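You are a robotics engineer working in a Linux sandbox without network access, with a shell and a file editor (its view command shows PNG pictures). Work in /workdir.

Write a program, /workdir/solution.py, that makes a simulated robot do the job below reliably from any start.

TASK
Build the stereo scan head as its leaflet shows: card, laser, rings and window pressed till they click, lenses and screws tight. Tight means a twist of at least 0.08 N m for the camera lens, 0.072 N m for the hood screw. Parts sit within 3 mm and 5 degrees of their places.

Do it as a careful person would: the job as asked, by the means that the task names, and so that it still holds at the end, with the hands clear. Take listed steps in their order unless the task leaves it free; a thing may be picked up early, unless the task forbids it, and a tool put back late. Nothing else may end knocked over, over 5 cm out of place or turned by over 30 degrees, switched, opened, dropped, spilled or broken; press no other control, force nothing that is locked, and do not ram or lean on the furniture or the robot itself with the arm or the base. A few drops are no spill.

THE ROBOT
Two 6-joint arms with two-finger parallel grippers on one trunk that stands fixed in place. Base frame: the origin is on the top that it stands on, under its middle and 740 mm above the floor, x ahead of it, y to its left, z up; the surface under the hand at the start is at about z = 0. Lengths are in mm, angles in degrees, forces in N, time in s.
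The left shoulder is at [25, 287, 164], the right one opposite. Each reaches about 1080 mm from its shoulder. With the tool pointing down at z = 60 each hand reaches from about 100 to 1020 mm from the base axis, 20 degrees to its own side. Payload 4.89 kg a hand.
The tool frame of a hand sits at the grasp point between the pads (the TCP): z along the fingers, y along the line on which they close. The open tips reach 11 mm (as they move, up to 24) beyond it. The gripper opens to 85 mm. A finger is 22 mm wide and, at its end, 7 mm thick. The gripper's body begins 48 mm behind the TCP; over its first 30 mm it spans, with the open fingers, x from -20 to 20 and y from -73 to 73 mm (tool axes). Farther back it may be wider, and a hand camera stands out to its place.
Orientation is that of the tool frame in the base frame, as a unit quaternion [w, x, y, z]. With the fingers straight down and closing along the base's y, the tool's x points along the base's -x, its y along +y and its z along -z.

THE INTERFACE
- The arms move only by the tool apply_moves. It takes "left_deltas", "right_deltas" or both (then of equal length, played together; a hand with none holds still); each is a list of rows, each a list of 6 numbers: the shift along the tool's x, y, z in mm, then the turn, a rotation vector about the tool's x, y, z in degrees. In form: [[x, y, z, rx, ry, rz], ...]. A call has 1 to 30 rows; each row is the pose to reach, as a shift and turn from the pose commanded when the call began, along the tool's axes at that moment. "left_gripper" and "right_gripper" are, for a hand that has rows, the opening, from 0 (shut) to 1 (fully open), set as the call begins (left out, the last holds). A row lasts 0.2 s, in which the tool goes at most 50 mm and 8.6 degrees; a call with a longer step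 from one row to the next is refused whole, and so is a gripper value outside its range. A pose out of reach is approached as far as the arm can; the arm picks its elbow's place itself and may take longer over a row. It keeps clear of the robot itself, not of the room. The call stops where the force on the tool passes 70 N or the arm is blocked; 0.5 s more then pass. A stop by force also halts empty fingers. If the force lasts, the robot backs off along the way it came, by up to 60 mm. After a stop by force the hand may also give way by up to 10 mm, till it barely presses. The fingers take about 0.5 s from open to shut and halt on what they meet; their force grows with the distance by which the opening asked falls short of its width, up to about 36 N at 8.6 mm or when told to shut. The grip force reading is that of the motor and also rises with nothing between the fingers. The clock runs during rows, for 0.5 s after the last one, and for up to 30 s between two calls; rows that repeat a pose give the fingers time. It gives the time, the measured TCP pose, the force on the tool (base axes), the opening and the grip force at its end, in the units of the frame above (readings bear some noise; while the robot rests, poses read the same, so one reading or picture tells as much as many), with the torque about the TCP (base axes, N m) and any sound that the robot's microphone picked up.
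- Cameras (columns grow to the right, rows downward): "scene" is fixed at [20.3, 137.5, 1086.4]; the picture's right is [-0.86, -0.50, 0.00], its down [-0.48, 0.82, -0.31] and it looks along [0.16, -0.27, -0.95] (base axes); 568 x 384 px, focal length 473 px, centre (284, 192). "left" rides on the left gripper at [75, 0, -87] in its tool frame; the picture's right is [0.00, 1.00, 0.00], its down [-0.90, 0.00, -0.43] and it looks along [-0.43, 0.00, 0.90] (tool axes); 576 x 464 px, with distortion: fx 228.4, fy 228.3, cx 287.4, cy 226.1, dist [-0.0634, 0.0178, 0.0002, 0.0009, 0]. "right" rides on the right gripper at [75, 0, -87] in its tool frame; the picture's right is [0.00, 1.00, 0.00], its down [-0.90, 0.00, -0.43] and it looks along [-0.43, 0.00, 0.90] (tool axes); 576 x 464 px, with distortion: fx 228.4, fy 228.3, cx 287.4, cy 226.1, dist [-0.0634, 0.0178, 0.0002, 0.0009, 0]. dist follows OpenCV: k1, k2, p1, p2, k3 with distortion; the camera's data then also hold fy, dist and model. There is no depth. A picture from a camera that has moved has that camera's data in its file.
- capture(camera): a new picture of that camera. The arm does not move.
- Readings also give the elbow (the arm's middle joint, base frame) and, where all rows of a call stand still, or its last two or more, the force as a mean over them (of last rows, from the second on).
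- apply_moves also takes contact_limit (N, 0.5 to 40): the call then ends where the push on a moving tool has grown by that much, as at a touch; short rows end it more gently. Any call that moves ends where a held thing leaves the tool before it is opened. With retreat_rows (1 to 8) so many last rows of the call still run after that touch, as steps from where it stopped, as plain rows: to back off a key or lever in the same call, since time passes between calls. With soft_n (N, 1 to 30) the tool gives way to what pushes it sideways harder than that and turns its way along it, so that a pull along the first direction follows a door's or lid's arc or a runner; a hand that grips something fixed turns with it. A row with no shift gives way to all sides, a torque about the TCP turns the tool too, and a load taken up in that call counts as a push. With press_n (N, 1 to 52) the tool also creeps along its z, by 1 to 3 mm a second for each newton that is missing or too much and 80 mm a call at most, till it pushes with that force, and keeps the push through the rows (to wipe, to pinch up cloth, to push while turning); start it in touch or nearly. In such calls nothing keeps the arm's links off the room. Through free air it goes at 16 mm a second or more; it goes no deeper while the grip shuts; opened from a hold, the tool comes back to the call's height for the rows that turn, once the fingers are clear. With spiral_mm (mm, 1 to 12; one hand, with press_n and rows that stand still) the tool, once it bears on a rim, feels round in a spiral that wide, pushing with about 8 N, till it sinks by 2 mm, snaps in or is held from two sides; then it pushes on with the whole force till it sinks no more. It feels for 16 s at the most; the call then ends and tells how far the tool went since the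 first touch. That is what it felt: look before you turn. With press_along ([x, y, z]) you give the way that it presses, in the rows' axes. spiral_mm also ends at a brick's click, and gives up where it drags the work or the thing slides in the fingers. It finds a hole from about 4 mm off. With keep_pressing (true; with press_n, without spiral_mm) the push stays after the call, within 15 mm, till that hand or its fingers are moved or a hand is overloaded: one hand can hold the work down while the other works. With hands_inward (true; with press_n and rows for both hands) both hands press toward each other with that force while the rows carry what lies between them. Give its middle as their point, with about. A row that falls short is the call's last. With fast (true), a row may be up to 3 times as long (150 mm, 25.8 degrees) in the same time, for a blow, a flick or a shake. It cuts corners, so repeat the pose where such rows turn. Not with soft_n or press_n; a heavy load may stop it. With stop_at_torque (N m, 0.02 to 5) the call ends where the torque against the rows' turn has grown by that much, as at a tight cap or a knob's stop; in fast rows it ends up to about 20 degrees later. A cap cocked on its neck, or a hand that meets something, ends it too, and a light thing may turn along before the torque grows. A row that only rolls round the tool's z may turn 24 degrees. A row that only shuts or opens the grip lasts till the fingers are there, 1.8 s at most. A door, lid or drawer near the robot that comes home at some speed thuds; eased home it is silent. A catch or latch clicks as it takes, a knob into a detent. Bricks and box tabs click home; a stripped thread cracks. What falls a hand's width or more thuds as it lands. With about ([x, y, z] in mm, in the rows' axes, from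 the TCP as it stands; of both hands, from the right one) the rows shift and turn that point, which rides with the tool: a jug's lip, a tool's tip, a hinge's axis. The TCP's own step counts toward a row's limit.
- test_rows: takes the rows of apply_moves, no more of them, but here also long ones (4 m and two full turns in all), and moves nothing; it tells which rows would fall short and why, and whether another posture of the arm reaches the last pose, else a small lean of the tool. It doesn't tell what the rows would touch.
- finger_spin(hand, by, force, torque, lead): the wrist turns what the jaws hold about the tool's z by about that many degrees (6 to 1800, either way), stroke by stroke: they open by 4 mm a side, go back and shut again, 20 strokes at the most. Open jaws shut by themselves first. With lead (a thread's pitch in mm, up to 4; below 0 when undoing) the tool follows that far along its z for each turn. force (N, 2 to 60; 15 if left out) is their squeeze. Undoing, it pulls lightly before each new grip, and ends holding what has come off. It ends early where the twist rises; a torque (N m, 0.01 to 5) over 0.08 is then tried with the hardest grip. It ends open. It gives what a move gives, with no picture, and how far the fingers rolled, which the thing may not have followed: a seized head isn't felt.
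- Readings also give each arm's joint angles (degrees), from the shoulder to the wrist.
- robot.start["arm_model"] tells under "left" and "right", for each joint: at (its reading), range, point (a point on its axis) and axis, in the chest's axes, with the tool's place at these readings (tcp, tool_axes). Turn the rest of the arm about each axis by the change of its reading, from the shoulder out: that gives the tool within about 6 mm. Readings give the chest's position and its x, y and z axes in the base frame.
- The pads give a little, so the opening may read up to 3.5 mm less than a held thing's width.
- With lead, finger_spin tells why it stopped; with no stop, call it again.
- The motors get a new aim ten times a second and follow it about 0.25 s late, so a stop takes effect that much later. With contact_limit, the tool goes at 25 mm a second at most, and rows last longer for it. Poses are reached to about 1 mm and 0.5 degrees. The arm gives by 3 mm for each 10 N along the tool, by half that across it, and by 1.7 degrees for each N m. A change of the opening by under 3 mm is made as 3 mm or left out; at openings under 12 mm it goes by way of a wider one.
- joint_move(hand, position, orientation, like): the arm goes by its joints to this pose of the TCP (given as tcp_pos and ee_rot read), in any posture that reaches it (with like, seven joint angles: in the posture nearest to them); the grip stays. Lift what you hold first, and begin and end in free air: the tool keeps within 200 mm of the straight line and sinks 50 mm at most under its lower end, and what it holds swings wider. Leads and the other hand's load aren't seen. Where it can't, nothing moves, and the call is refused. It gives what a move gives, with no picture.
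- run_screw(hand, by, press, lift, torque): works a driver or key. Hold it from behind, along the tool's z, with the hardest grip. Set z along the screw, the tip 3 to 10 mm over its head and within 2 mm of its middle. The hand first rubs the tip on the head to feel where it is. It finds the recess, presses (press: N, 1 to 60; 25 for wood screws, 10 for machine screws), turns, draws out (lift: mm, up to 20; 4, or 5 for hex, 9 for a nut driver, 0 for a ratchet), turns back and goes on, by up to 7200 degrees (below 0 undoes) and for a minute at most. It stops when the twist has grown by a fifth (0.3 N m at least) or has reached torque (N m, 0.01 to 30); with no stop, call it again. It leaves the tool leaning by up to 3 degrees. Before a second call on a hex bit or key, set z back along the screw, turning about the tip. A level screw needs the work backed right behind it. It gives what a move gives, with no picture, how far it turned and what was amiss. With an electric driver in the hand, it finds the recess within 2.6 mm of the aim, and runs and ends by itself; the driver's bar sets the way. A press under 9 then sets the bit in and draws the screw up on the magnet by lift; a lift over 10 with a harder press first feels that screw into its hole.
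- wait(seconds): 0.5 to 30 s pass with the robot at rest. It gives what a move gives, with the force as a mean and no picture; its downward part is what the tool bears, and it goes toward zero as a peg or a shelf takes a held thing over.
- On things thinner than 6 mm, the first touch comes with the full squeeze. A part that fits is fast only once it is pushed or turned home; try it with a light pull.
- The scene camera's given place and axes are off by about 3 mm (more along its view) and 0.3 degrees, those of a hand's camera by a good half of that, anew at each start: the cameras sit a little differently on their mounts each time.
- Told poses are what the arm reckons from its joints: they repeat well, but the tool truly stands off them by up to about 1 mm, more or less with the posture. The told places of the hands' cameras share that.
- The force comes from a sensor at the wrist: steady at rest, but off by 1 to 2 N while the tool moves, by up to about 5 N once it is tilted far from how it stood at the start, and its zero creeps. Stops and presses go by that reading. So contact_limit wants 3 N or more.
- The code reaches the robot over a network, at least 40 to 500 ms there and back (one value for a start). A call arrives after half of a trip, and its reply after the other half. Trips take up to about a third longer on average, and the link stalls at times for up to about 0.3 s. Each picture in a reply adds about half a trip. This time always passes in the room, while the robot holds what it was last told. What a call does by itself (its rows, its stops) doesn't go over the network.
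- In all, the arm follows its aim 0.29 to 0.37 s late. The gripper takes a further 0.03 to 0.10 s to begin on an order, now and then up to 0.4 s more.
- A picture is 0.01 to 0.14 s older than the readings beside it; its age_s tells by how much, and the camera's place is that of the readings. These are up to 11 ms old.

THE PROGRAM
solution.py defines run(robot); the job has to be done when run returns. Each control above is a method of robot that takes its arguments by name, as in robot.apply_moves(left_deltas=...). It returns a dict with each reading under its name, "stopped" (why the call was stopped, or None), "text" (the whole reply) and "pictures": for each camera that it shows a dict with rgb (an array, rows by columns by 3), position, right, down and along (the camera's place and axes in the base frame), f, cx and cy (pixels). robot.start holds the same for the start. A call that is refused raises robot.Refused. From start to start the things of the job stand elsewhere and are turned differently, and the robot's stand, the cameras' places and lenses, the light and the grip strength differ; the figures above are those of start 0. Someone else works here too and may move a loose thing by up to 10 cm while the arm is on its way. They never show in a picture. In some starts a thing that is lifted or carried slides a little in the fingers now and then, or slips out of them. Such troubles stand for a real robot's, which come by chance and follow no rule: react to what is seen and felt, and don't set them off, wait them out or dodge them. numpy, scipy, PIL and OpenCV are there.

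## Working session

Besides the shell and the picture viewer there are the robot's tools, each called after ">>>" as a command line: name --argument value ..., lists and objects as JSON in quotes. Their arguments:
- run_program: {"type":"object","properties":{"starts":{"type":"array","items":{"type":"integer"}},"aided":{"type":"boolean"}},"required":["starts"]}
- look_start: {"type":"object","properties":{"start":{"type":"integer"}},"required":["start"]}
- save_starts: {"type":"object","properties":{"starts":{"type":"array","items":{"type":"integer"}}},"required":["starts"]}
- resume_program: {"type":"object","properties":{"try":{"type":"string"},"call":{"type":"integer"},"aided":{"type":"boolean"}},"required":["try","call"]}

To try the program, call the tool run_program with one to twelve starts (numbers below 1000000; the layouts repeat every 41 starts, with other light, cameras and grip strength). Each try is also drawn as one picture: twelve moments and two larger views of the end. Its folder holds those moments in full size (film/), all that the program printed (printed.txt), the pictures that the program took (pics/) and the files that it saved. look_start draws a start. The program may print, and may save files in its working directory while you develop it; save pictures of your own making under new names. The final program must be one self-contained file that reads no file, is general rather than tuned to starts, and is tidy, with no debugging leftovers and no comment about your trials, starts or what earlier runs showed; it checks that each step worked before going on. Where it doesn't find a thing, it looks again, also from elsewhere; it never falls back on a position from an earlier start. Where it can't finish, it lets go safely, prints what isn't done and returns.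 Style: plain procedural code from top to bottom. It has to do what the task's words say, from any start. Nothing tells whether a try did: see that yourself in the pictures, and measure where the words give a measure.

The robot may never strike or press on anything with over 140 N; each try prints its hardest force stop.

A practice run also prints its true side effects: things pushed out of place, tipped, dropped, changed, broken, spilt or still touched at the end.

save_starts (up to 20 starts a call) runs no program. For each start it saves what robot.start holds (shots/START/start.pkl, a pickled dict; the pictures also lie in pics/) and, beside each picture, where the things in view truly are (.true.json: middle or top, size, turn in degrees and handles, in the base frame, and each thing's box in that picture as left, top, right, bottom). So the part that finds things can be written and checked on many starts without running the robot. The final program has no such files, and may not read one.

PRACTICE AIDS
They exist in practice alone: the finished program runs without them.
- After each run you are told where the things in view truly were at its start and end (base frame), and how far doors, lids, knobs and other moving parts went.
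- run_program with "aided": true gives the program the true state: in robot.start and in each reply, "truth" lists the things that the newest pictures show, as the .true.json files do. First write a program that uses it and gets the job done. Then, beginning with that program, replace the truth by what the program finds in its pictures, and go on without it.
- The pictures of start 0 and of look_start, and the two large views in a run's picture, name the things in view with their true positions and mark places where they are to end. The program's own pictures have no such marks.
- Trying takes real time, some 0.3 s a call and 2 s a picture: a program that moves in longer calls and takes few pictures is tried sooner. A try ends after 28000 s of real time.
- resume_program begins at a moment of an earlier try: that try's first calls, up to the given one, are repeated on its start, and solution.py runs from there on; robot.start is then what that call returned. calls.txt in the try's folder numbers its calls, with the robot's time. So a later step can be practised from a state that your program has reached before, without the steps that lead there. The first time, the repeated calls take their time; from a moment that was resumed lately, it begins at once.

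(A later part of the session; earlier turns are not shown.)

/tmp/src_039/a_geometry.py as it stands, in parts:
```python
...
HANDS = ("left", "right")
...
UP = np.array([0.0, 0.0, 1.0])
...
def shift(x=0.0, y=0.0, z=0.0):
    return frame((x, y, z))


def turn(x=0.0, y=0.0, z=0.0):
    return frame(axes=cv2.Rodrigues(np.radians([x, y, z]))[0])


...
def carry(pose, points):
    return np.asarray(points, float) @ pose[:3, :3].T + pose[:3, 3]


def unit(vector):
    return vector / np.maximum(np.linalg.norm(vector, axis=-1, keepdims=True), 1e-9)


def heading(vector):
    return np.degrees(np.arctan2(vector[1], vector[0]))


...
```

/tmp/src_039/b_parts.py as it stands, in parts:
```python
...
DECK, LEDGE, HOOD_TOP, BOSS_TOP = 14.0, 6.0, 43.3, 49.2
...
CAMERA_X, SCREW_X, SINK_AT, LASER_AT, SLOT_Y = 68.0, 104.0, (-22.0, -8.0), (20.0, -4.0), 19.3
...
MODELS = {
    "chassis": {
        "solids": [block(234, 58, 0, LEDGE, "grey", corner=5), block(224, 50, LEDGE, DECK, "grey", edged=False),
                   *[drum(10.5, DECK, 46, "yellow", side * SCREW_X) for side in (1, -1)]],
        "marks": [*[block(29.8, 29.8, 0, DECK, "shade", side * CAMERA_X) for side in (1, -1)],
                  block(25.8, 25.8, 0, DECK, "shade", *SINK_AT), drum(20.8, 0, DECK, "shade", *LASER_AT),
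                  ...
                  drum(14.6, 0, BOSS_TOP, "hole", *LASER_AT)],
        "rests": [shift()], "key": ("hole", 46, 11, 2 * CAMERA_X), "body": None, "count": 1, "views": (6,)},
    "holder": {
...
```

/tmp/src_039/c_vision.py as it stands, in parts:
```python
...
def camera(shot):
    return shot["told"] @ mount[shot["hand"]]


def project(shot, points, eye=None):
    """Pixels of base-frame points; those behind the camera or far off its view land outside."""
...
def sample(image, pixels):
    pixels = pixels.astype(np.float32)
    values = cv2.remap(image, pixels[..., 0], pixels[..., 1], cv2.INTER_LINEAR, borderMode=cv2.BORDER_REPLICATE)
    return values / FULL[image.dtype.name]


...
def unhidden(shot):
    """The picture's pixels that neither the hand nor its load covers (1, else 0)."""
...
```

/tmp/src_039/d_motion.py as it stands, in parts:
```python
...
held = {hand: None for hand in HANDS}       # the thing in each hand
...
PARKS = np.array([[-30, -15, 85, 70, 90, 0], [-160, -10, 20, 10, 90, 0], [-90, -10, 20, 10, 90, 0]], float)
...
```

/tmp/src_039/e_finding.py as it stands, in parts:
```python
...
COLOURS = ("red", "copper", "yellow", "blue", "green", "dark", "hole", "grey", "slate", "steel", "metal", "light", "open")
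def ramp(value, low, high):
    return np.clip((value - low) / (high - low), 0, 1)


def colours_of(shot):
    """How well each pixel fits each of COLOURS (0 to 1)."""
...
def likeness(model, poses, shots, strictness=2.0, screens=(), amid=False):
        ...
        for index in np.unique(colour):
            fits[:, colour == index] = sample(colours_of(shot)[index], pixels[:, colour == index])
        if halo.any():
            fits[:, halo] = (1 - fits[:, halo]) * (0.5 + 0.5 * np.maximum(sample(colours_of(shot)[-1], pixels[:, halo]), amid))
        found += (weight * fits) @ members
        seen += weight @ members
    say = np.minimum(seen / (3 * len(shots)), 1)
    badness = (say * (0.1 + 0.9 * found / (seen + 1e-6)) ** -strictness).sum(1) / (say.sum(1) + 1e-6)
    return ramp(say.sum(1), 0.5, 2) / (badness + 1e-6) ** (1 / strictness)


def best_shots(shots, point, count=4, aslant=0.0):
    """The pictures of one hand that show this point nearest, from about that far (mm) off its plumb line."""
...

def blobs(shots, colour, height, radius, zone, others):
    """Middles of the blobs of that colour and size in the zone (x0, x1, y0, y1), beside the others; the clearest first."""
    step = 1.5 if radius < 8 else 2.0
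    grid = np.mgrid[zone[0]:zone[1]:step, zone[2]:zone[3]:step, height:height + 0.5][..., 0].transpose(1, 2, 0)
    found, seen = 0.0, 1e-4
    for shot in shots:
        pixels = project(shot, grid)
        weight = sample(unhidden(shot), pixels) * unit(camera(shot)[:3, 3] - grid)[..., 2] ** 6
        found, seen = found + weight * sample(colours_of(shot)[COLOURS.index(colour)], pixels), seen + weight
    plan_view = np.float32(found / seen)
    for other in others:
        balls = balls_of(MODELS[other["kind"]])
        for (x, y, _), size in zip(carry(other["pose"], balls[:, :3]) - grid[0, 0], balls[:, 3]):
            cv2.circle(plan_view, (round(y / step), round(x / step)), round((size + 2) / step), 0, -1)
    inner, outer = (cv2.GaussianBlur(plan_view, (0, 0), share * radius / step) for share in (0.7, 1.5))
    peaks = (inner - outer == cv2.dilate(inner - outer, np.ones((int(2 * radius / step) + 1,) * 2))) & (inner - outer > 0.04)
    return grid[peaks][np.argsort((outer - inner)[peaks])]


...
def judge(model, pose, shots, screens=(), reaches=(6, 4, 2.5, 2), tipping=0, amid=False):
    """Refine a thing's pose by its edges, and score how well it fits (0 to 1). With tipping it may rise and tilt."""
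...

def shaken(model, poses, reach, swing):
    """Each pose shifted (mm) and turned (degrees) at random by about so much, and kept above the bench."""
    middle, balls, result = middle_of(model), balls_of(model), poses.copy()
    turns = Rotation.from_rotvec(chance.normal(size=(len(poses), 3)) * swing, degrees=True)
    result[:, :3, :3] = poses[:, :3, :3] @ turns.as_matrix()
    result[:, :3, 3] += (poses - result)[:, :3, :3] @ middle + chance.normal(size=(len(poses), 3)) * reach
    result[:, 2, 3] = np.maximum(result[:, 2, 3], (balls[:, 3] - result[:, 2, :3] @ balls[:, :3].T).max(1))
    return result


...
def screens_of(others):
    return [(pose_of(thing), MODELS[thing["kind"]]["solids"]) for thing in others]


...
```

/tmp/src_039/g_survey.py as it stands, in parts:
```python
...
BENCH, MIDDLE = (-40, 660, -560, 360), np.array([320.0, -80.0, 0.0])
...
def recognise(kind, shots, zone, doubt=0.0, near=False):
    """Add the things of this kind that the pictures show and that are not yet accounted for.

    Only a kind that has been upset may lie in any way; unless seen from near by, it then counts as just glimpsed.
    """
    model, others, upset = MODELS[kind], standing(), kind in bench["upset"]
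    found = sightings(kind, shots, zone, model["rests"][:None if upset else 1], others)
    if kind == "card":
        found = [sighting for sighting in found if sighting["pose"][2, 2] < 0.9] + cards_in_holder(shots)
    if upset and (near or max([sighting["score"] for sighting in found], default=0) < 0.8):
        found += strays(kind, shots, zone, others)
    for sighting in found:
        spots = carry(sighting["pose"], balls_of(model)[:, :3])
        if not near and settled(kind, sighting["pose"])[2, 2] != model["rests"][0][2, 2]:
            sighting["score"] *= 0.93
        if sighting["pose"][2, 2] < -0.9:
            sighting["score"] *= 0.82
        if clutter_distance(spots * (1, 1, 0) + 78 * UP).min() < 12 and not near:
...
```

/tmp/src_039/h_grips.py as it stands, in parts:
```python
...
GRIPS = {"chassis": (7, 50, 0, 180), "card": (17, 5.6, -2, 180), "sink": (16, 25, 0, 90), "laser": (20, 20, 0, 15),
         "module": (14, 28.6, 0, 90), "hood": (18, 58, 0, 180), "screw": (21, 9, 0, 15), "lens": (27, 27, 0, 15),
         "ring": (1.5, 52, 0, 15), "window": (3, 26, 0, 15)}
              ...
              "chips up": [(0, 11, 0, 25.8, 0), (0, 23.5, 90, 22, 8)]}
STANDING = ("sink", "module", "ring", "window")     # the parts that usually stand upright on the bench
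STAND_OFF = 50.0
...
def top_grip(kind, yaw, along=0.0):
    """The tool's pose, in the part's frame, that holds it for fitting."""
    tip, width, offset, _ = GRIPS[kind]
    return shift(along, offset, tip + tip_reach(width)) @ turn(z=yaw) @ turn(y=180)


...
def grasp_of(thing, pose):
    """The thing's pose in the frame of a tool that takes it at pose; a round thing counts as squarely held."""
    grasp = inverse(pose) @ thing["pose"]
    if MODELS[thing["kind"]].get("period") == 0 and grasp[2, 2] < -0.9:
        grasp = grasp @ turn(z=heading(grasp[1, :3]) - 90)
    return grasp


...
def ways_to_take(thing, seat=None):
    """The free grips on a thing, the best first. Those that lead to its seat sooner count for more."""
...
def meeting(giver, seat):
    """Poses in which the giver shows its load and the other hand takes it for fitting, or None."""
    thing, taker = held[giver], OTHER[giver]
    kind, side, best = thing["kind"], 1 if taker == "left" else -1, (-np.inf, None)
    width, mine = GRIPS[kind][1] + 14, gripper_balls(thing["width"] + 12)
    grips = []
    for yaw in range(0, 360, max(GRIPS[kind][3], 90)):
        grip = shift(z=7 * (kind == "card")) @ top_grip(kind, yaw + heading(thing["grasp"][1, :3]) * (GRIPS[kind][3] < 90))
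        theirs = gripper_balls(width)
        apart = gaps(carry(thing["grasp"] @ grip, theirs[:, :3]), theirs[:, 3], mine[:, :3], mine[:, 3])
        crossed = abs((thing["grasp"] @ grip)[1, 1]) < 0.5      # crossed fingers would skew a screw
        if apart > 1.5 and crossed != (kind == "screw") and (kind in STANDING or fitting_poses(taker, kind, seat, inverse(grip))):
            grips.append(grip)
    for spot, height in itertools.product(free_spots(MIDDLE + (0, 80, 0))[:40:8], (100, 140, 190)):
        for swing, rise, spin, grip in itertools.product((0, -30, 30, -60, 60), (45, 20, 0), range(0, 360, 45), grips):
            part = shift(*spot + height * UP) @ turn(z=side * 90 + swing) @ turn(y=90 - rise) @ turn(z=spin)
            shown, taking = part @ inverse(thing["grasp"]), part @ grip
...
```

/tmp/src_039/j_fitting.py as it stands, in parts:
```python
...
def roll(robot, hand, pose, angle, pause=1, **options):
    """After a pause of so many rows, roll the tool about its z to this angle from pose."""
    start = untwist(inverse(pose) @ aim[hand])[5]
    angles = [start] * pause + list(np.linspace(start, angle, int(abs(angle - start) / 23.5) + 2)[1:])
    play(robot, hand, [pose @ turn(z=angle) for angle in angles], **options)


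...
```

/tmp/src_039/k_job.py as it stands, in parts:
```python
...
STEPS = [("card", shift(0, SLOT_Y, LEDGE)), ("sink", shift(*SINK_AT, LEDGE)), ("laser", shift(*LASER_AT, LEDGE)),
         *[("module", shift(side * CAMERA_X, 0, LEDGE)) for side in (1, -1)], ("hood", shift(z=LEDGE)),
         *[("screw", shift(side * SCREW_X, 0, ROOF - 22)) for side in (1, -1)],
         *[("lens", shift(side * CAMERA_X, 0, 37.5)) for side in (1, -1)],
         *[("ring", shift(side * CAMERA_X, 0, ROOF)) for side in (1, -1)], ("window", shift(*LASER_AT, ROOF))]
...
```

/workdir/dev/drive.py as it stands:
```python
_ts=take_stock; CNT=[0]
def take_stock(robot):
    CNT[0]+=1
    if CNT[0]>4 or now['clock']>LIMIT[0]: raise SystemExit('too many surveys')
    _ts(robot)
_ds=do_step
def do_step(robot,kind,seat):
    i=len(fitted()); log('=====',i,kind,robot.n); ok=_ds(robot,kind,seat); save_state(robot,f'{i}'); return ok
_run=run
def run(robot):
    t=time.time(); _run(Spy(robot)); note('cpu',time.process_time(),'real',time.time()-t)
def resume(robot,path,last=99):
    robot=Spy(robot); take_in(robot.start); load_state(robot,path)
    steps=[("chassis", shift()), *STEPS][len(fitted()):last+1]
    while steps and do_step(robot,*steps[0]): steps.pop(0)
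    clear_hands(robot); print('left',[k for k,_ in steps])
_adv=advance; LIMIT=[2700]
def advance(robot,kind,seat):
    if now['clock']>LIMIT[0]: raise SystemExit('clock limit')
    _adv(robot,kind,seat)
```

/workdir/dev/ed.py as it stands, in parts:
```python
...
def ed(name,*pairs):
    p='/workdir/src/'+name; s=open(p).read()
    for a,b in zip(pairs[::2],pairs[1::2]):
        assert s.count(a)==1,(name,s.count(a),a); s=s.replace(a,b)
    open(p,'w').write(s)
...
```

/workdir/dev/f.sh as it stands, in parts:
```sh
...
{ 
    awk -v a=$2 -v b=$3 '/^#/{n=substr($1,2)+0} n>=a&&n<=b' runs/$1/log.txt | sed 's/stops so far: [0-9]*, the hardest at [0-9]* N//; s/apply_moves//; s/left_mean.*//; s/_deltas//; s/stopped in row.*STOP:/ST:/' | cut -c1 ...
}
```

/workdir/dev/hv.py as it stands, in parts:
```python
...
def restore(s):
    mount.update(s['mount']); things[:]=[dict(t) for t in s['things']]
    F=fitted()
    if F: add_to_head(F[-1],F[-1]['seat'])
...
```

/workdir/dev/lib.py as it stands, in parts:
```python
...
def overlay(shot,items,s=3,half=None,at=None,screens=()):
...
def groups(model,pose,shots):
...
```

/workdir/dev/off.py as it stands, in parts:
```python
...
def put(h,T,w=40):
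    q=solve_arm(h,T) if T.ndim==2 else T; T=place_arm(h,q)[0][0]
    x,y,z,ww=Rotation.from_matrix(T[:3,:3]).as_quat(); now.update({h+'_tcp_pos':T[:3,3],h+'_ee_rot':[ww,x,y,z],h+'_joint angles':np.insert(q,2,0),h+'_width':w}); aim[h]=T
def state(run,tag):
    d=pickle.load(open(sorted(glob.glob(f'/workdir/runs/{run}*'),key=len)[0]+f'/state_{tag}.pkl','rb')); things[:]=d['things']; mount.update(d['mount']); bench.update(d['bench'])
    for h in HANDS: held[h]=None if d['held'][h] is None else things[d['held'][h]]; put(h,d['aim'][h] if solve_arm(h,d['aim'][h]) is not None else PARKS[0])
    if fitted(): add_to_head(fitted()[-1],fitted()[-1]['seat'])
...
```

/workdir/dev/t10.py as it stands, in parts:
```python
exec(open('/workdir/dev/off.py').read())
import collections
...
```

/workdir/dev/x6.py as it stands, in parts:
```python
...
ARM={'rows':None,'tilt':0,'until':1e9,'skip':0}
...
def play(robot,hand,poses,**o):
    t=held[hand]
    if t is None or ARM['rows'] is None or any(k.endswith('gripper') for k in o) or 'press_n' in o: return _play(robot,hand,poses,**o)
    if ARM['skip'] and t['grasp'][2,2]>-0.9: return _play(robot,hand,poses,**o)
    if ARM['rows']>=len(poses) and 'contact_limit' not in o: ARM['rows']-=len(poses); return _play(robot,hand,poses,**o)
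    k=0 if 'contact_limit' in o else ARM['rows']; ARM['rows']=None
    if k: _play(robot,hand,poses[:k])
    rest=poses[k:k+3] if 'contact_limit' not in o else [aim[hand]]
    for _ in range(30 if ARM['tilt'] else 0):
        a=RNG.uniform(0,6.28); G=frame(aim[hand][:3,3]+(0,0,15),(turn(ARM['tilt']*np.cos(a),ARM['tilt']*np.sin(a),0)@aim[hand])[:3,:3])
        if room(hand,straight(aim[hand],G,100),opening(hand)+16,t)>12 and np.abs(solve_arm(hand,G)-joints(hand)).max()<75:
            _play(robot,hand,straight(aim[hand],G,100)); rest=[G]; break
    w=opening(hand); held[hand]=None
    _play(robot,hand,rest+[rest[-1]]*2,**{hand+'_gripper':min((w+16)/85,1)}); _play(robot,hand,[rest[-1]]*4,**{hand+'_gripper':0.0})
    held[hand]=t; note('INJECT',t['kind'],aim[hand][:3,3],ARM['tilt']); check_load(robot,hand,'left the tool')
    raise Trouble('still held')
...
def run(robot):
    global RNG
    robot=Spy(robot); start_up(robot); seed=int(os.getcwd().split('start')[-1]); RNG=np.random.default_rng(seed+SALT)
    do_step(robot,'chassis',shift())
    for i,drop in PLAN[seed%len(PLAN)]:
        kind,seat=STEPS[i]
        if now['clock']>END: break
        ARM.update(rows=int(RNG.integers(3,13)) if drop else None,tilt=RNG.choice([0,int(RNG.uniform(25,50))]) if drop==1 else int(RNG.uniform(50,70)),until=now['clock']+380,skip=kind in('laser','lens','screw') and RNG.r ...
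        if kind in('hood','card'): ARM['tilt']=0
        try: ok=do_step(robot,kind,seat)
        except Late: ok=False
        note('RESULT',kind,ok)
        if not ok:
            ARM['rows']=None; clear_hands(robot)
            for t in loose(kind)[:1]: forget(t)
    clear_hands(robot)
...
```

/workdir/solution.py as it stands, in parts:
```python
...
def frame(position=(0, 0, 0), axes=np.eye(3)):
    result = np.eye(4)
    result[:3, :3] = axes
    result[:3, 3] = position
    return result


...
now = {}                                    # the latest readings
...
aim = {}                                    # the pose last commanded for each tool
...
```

View /workdir/v/a.png

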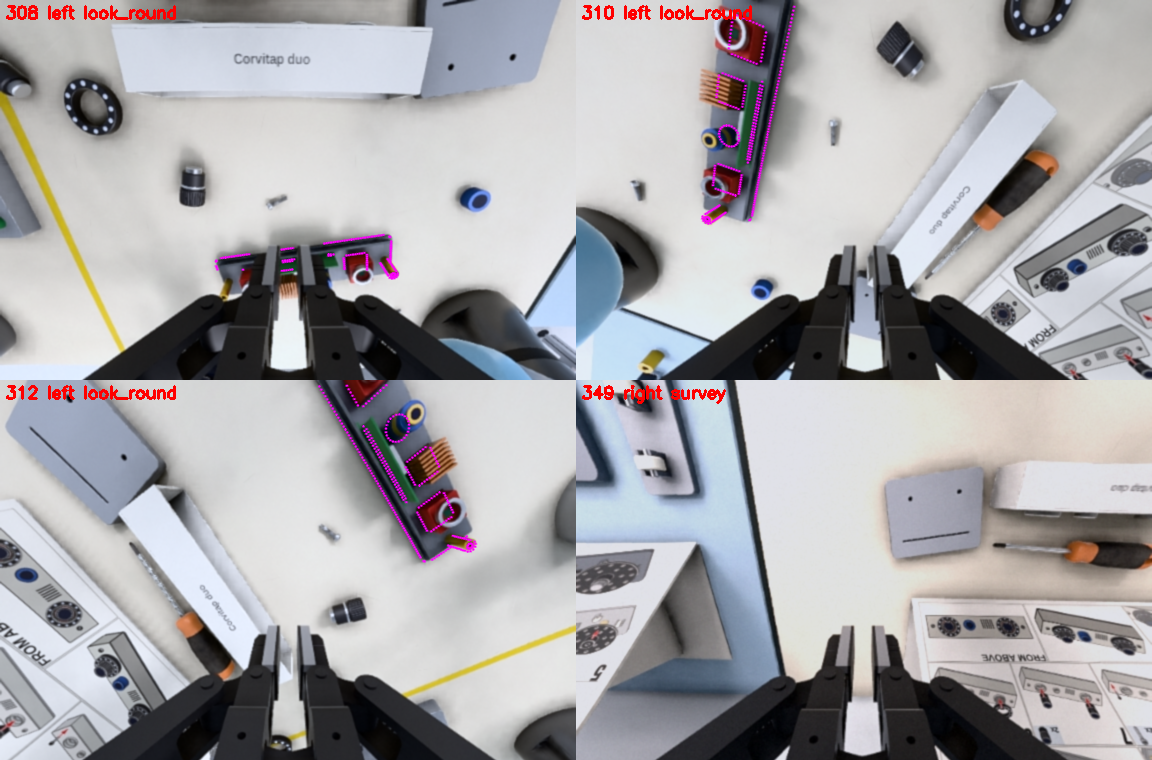

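```bash
cd /workdir; cat > /tmp/e.py <<'E'
exec(open('/workdir/dev/ed.py').read())
ed('b_parts.py','''        "rests": [shift()], "key": ("hole", 46, 11, 2 * CAMERA_X), "body": None, "count": 1, "views": (6,)},''',
'''        "rests": [shift(), *[shift(z=29) @ turn(x=roll) @ shift(z=-HOOD_TOP / 2) for roll in (90, -90)]],
        "key": ("hole", 46, 11, 2 * CAMERA_X), "body": None, "count": 1, "views": (6,)},''')
ed('e_finding.py','''def blobs(shots, colour, height, radius, zone, others):
    """Middles of the blobs of that colour and size in the zone (x0, x1, y0, y1), beside the others; the clearest first."""
    step = 1.5 if radius < 8 else 2.0
    grid = np.mgrid[zone[0]:zone[1]:step, zone[2]:zone[3]:step, height:height + 0.5][..., 0].transpose(1, 2, 0)
    found, seen = 0.0, 1e-4
    for shot in shots:
        pixels = project(shot, grid)
        weight = sample(unhidden(shot), pixels) * unit(camera(shot)[:3, 3] - grid)[..., 2] ** 6
        found, seen = found + weight * sample(colours_of(shot)[COLOURS.index(colour)], pixels), seen + weight
    plan_view = np.float32(found / seen)
''','''def from_above(shots, layer, height, zone, step):
    """A grid over the zone (x0, x1, y0, y1) at this height, and what a layer of the pictures shows on it."""
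    grid = np.mgrid[zone[0]:zone[1]:step, zone[2]:zone[3]:step, height:height + 0.5][..., 0].transpose(1, 2, 0)
    found, seen = 0.0, 1e-4
    for shot in shots:
        pixels = project(shot, grid)
        weight = sample(unhidden(shot), pixels) * unit(camera(shot)[:3, 3] - grid)[..., 2] ** 6
        found, seen = found + weight * sample(layer(shot), pixels), seen + weight
    return grid, np.float32(found / seen)


def blobs(shots, colour, height, radius, zone, others):
    """Middles of the blobs of that colour and size in the zone, beside the others; the clearest first."""
    step = 1.5 if radius < 8 else 2.0
    grid, plan_view = from_above(shots, lambda shot: colours_of(shot)[COLOURS.index(colour)], height, zone, step)
''','''def shaken(''','''def hoods_on_side(shots, zone, others):
    """Sightings of the hood lying on its side, where the pictures show a band as wide and as high as that."""
    model, bands, found = MODELS["hood"], [], []
    grid, plan_view = from_above(shots, lambda shot: np.int16(shot["layers"] @ (0.3, 0.3, 0.3, 1.5)), 58, zone, 2.0)
    plan_view, size = cv2.GaussianBlur(plan_view, (0, 0), 0.8), int(np.hypot(*plan_view.shape))
    for yaw in np.arange(0, 180, 1.5):
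        onto = shift(*np.array(plan_view.shape) / 2) @ turn(z=yaw) @ shift(-size / 2, -size / 2)
        turned = cv2.warpAffine(plan_view.T, onto[:2, [0, 1, 3]], (size, size), flags=cv2.INTER_LINEAR | cv2.WARP_INVERSE_MAP)
        rise = cv2.blur(np.clip(np.roll(turned, -1, 0) - np.roll(turned, 1, 0), -0.06, 0.06), (117, 1))
        band = np.minimum(np.roll(rise, 11, 0), -np.roll(rise, -11, 0))
        row, column = np.unravel_index(band.argmax(), band.shape)
        bands.append((band.max(), *grid[0, 0, :2] + 2 * carry(onto, (column, row, 0))[:2], yaw))
    bands = np.array(bands)
    peaks = bands[bands[:, 0] == ndimage.maximum_filter1d(bands[:, 0], 7, mode="wrap")]
    for (_, x, y, yaw), along, rest in itertools.product(peaks[np.argsort(-peaks[:, 0])[:3]], (0, -9, 9), model["rests"][1:]):
        views = best_shots(shots, np.array([x, y, 58]), 6)
        for flip in (0, 180) if views else ():
            pose = shift(x, y) @ turn(z=yaw + flip) @ shift(along) @ rest
            found.append(dict(judge(model, pose, views, screens_of(others), (8, 5, 3, 2)), kind="hood", state="loose"))
    return found


def shaken(''')
E
python3 /tmp/e.py; cat > /tmp/t.py <<'E'
exec(open('/workdir/dev/dr.py').read().split("if sys.argv")[0])
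S=[s for s in lsh('039_start60') if s['n']>304]; restore(S[0]); O=[t for t in things if t['kind']!='hood']
sets=[(S[:3],(80,560,-365,115))]; V=[s for s in S[3:] if s['by']=='survey']
for i in range(0,len(V)-25,26): sets.append(([s for s in V[i:i+26] if s['tool'][2,2]<-0.95],BENCH))
for g,z in sets[:4]:
    t=time.time(); F=sorted(hoods_on_side(g,z,O),key=lambda x:-x['score']); print(round(time.time()-t,1))
    for x in F[:3]+F[6:16:4]: print('  ',round(x['score'],2),round(x['alike'],2),round(x['share'],2),carry(x['pose'],(0,0,24.6)),x['pose'][:3,2],x['pose'][:3,0])
    if g is sets[0][0]: ims=[overlay(s,[(MODELS['hood'],F[0]['pose'])],s=1.3) for s in g]
grid(ims,3)
E
python3 /tmp/t.py
```

```text
2.9
   0.47 0.32 0.68 [ 411.81 -113.28   29.  ] [ 1.   -0.01  0.  ] [-0.01 -1.    0.  ]
   0.47 0.32 0.68 [ 411.81 -113.28   29.  ] [ 1.   -0.01  0.  ] [0.01 1.   0.  ]
   0.47 0.32 0.68 [ 411.83 -112.69   29.  ] [ 1.   -0.01  0.  ] [-0.01 -1.    0.  ]
   0.21 0.12 0.39 [ 405.96 -112.6    29.  ] [-1.    0.01  0.  ] [0.01 1.   0.  ]
   0.19 0.12 0.32 [ 406.02 -106.22   29.  ] [-1.    0.01  0.  ] [0.01 1.   0.  ]
   0.14 0.31 0.07 [ 499.32 -133.74   29.  ] [ 0.95 -0.3   0.  ] [0.3  0.95 0.  ]
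3.8
   0.53 0.33 0.85 [ 405.97 -113.8    29.  ] [-1.    0.02  0.  ] [0.02 1.   0.  ]
   0.53 0.33 0.85 [ 405.97 -113.82   29.  ] [-1.    0.02  0.  ] [0.02 1.   0.  ]
   0.53 0.33 0.85 [ 405.97 -113.8    29.  ] [-1.    0.02  0.  ] [-0.02 -1.    0.  ]
   0.53 0.33 0.84 [ 405.99 -112.17   29.  ] [-1.    0.02  0.  ] [0.02 1.   0.  ]
   0.53 0.33 0.84 [ 405.99 -112.13   29.  ] [-1.    0.02  0.  ] [0.02 1.   0.  ]
   0.52 0.32 0.84 [ 411.89 -112.26   29.  ] [ 1.   -0.02  0.  ] [0.02 1.   0.  ]
4.7
   0.51 0.32 0.81 [ 412.06 -114.15   29.  ] [ 1.   -0.02  0.  ] [-0.02 -1.    0.  ]
   0.51 0.32 0.81 [ 412.06 -114.14   29.  ] [ 1.   -0.02  0.  ] [-0.02 -1.    0.  ]
   0.51 0.32 0.81 [ 412.06 -114.15   29.  ] [ 1.   -0.02  0.  ] [0.02 1.   0.  ]
   0.51 0.32 0.8 [ 412.06 -114.25   29.  ] [ 1.   -0.02  0.  ] [0.02 1.   0.  ]
   0.5 0.32 0.79 [ 412.05 -114.37   29.  ] [ 1.   -0.02  0.  ] [0.02 1.   0.  ]
   0.27 0.12 0.6 [ 406.16 -114.02   29.  ] [-1.    0.02  0.  ] [-0.02 -1.    0.  ]
3.9
   0.54 0.33 0.88 [ 406.13 -113.28   29.  ] [-1.    0.02  0.  ] [-0.02 -1.    0.  ]
   0.54 0.33 0.88 [ 406.13 -113.28   29.  ] [-1.    0.02  0.  ] [0.02 1.   0.  ]
   0.54 0.33 0.88 [ 412.03 -113.37   29.  ] [ 1.   -0.02  0.  ] [-0.02 -1.    0.  ]
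   0.54 0.33 0.87 [ 406.12 -113.51   29.  ] [-1.    0.02  0.  ] [-0.02 -1.    0.  ]
   0.54 0.33 0.86 [ 406.12 -113.53   29.  ] [-1.    0.02  0.  ] [-0.02 -1.    0.  ]
   0.53 0.33 0.87 [ 412.02 -113.6    29.  ] [ 1.   -0.02  0.  ] [0.02 1.   0.  ]
```

```bash
cd /workdir; sed -n 46,60p dev/lib.py | cut -c1-160; cat >> /tmp/t.py <<'E'
g,z=sets[0]; F=sorted(hoods_on_side(g,z,O),key=lambda x:-x['score']); print(groups(MODELS['hood'],F[0]['pose'],g))
E
python3 /tmp/t.py | tail -3
```

```text
def groups(model,pose,shots):
    marks=swatches(model); colour,group=marks[:,6].astype(int),marks[:,7].astype(int); halo=group<0
    P=carry(pose,marks[:,:3]); N=marks[:,3:6]@pose[:3,:3].T; F=np.zeros(len(P)); W=np.zeros(len(P))
    for s in shots:
        facing=(unit(camera(s)[:3,3]-P)*N).sum(-1); px=project(s,P)[None]
        w=np.where(halo,ramp(np.abs(facing),0.45,0.25),ramp(facing,0.15,0.6))*sample(unhidden(s),px)[0]
        f=np.array([sample(colours_of(s)[c],px[:,i:i+1])[0,0] for i,c in enumerate(colour)])
        f[halo]=(1-f[halo])*(0.5+0.5*sample(colours_of(s)[-1],px)[0][halo]); F+=w*f; W+=w
    return ' '.join(f"{g}:{COLOURS[colour[group==g][0]]}{F[group==g].sum()/W[group==g].sum():.2f}/{W[group==g].sum()/len(shots):.0f}" for g in np.unique(group) 
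   0.54 0.33 0.86 [ 406.12 -113.53   29.  ] [-1.    0.02  0.  ] [-0.02 -1.    0.  ]
   0.53 0.33 0.87 [ 412.02 -113.6    29.  ] [ 1.   -0.02  0.  ] [0.02 1.   0.  ]
0:light0.97/11
```

View /workdir/v/a.png

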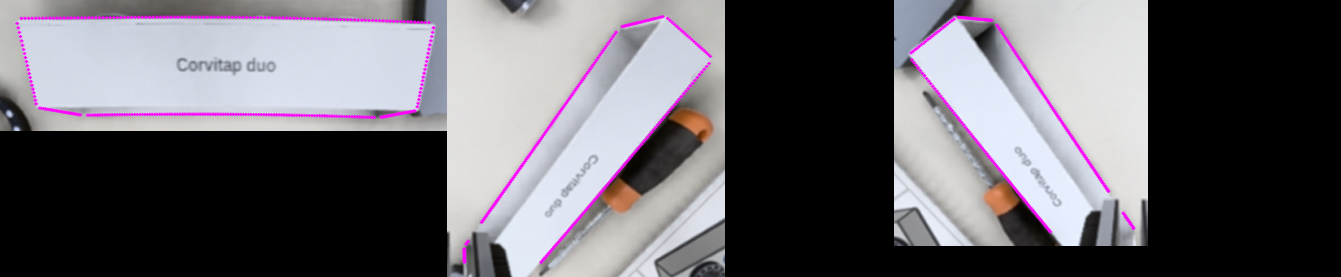

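```bash
cd /workdir; cat > /tmp/e.py <<'E'
exec(open('/workdir/dev/ed.py').read())
ed('b_parts.py','''"body": None, "count": 1, "views": (6,)},''','''"body": None, "count": 1, "views": (6,), "patches": 1.25},''')
ed('e_finding.py','ramp(say.sum(1), 0.5, 2) /','ramp(say.sum(1), 0.5, model.get("patches", 2)) /')
ed('g_survey.py','''    if upset and (near or max(''','''    if kind == "hood" and upset:
        found += hoods_on_side(shots, zone, others)
    if upset and (near or max(''')
ed('h_grips.py','''STANDING = ("sink", "module", "ring", "window") ''','''STANDING = ("sink", "module", "hood", "ring", "window") ''',
'''    if kind == "card":
        face,''','''    if kind == "hood":
        return [(carry(pose, (along, 0, HOOD_TOP / 2)) + 22 * UP, yaw, HOOD_TOP, 8.0, abs(along) / 10)
                for along in (0, -35, 35) for yaw in turns]
    if kind == "card":
        face,''',
'''    for yaw in range(0, 360, max(GRIPS[kind][3], 90)):
        grip = shift(z=7 * (kind == "card")) @ top_grip(kind, yaw + heading(thing["grasp"][1, :3]) * (GRIPS[kind][3] < 90))
''','''    for yaw, along in itertools.product(range(0, 360, max(GRIPS[kind][3], 90)), (-48, 48) if kind == "hood" else (0,)):
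        yaw += heading(thing["grasp"][1, :3]) * (GRIPS[kind][3] < 90)
        grip = shift(z=7 * (kind == "card")) @ top_grip(kind, yaw, along)
''')
E
python3 /tmp/e.py; cat > /tmp/t.py <<'E'
exec(open('/workdir/dev/off.py').read())
import time
state('039_start60','5'); seat=STEPS[5][1]; s=[t for t in things if t['kind']=='hood'][0]
for rest in MODELS['hood']['rests'][1:]:
    s.update(pose=shift(409,-113,0)@turn(z=89)@rest,state='loose'); held.update(left=None,right=None)
    for h in HANDS: put(h,PARKS[0])
    W=ways_to_take(s,seat)
    for w in W[:4]:
        h=w['hand']; s.update(grasp=grasp_of(s,w['pose']),width=w['width'],state='held'); held.update(left=None,right=None); held[h]=s
        t=time.time(); m=meeting(h,seat); print(h,round(w['merit'],1),w['pose'][:3,3],m and (m[0][:3,3],m[0][:3,2],m[1][:3,3]),round(time.time()-t,1))
E
python3 /tmp/t.py; . dev/f.sh; for s in 49 52 53; do grep -B16 "missed the" runs/039_start$s/log.txt | grep -E "gripper': 0.0}|short|missed|handover|close|way|rose" | sed 's/apply_moves//; s/left_mean.*//; s/{.*}//' | cut -c1-110 | tr '\n' ' ' | sed "s/missed the \([a-z]*\)/missed the \1\n/g; s/  */ /g" | sed "s/^/$s: /"; done; for s in 53 55 60; do grep -B40 "does not go in" runs/039_start$s/log.txt | grep -E "^  > (short|probe|pressed|close|touch|TROU|hand)" | tail -22 | tr '\n' ' '| sed 's/  */ /g'; echo; done
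```

```text
right 33.3 [ 409.   -113.     65.24] (array([388.94, -25.16, 140.94]), array([-0.61,  0.35, -0.71]), array([48.  ,  0.  , 37.57])) 0.2
left 33.2 [ 409.   -113.     65.24] (array([380.  ,  -9.68, 140.94]), array([-0.  , -0.71, -0.71]), array([48.  ,  0.  , 37.57])) 0.2
right 32.7 [ 409.   -113.     65.24] (array([380.  , -30.32, 140.94]), array([ 0.  ,  0.71, -0.71]), array([-48.  ,   0.  ,  37.57])) 0.2
left 32.5 [ 409.   -113.     65.24] (array([380.  ,  -9.68, 140.94]), array([ 0.  , -0.71, -0.71]), array([48.  ,  0.  , 37.57])) 0.2
right 33.3 [ 409.   -113.     65.24] (array([380.  , -30.32, 140.94]), array([ 0.  ,  0.71, -0.71]), array([48.  ,  0.  , 37.57])) 0.2
left 33.2 [ 409.   -113.     65.24] (array([380.  ,  -9.68, 140.94]), array([-0.  , -0.71, -0.71]), array([-48.  ,   0.  ,  37.57])) 0.2
right 32.7 [ 409.   -113.     65.24] (array([388.94, -25.16, 140.94]), array([-0.61,  0.35, -0.71]), array([-48.  ,   0.  ,  37.57])) 0.3
left 32.5 [ 409.   -113.     65.24] (array([380.  ,  -9.68, 140.94]), array([-0.  , -0.71, -0.71]), array([-48.  ,   0.  ,  37.57])) 0.2
49:  > way screw left 29.38 False 20 0.0 > close screw [0.84 0.39 0.84 0.84 0.72 0.72 0.39 0.37] 0.92 [-0.06 -0.39 -0.54 -0.72 -0. 0.08] > short -1.18 [ 0. -0.26 1.18 -0.13 0.22 -0.09] #386 779.6 l:[508.7, -293.9, 27.8] F[-0.7, 0.5, 8.1] w0.0 > TROUBLE the left hand missed the screw
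49:  52:  > way screw right 60.95 True 25 0.0 > close screw [0.7 0.7] 0.82 [2.84 2.51 0. 0. 0. 0. ] > short 0.31 [ 0.04 0.09 -0.31 0.34 0. 0.23] #408 937.6 r:[342.8, -37.4, 45.8] F[0.3, -0.1, -0.3] w0.0 > TROUBLE the right hand missed the screw
52:  > way screw right 7.04 rough 37.78 25.98 > close screw [0.72 0.43 0.74 0.71 0.61 0.6 0.43 0.24] 0.9 [ 0.06 -0.02 0.58 3.04 0. -0.33] > short 0.08 [-0.08 0.61 -0.05 -0.15 0.11 -0.28] #624 1411.8 r:[184.1, -348.0, 28.5] F[0.5, 1.6, 7.7] w4.0 > TROUBLE the right hand missed the screw
52:  53:  > way screw right 6.33 rough 39.88 16.72 > close screw [0.83 0.67 0.82 0.71 0.31] 0.91 [ 0.05 0.24 0.5 -0.32 0. 0.03] > short -0.48 [-0.24 -0.02 0.43 -0.07 -0.16 -0.24] #512 1210.6 r:[298.8, -97.9, 29.0] F[-0.2, -1.0, 9.3] w3.9 > TROUBLE the right hand missed the screw
53:  > short -0.11 [ 0.44 0.19 0.11 -0.24 0.08 0.17] #670 1574.2 l:[383.5, 147.8, 28.9] F[-0.6, -0.3, 0.3] w24.9 > rose -0.1 > handover [-0.58 0.11 -0.88 0.19 -0.14 0.25] #677 1590.5 r:[358.4, -50.9, 135.4] F[1.4, 1.6, 0.5] w0.0 > TROUBLE the right hand missed the lens
53:   > pressed 24 True -1.0 > close window [0.93 0.93] 0.91 [ 0.03 -0.97 0. 0. 0. 0. ] > short -0.03 [-0.16 0.87 0.03 -0.11 0. 0.11] > touch 1.0 > probe [0. 0.] [ 0.5 -0.09] 1.0 > pressed 24 False -3.2 > pressed 32 False -2.4 > TROUBLE the window does not go in 
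 > close ring [0.77 0.77] 0.83 [-0.86 -0.27 0. 0. 0. 0. ] > short -0.4 [-0.52 0.04 0.4 0.09 -0.07 0.21] > touch -0.8 > probe [0. 0.] [-0.19 -0.26] -0.8 > pressed 24 False -0.8 > pressed 32 False -0.8 > TROUBLE the ring does not go in 
 > touch 7.7 > probe [0. 0.] [ 0.38 -0.45] 7.1 > touch 7.2 > probe [-0.4 0. ] [-0.8 1.06] 6.9 > touch 6.7 > probe [0.4 0.4] [1.39 0.74] 6.4 > touch 6.5 > probe [-0.4 0. ] [-0.38 -0.18] 6.0 > touch 6.0 > probe [0.4 0.4] [0.12 0.42] 5.6 > pressed 24 False -2.3 > pressed 32 False -8.5 > TROUBLE the laser does not go in 
```

```bash
cd /workdir; ls v | head -40 | tr '\n' ' '
```

```text
a.png b.png s0.png s6.png 
```

```bash
cd /workdir; python3 - <<'E'
s=open('dev/x6.py').read()
s=s.replace("a=RNG.uniform(0,6.28); G=frame(aim[hand][:3,3]+(0,0,15),","a=RNG.uniform(0,6.28) if t['kind']!='hood' else np.radians(heading(aim[hand][:3,0])+180*RNG.integers(2)); G=frame(aim[hand][:3,3]+(0,0,15 if t['kind']!='hood' else RNG.uniform(15,50)),")
s=s.replace("if kind in('hood','card'): ARM['tilt']=0","if kind=='card': ARM['tilt']=0")
s=s.replace("until=now['clock']+380","until=now['clock']+480")
s=s[:s.index('SALT=0')]+"SALT=1; END=1150\nPLAN=[[(3,0),(5,2),(6,1),(8,1),(7,2)],[(1,2),(3,2),(5,2),(6,2),(8,2),(12,2)]]\n"
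open('dev/x6.py','w').write(s)
E
cp dev/x6.py solution.py; cp -r src /tmp/src_040
```

```text
(no output)
```

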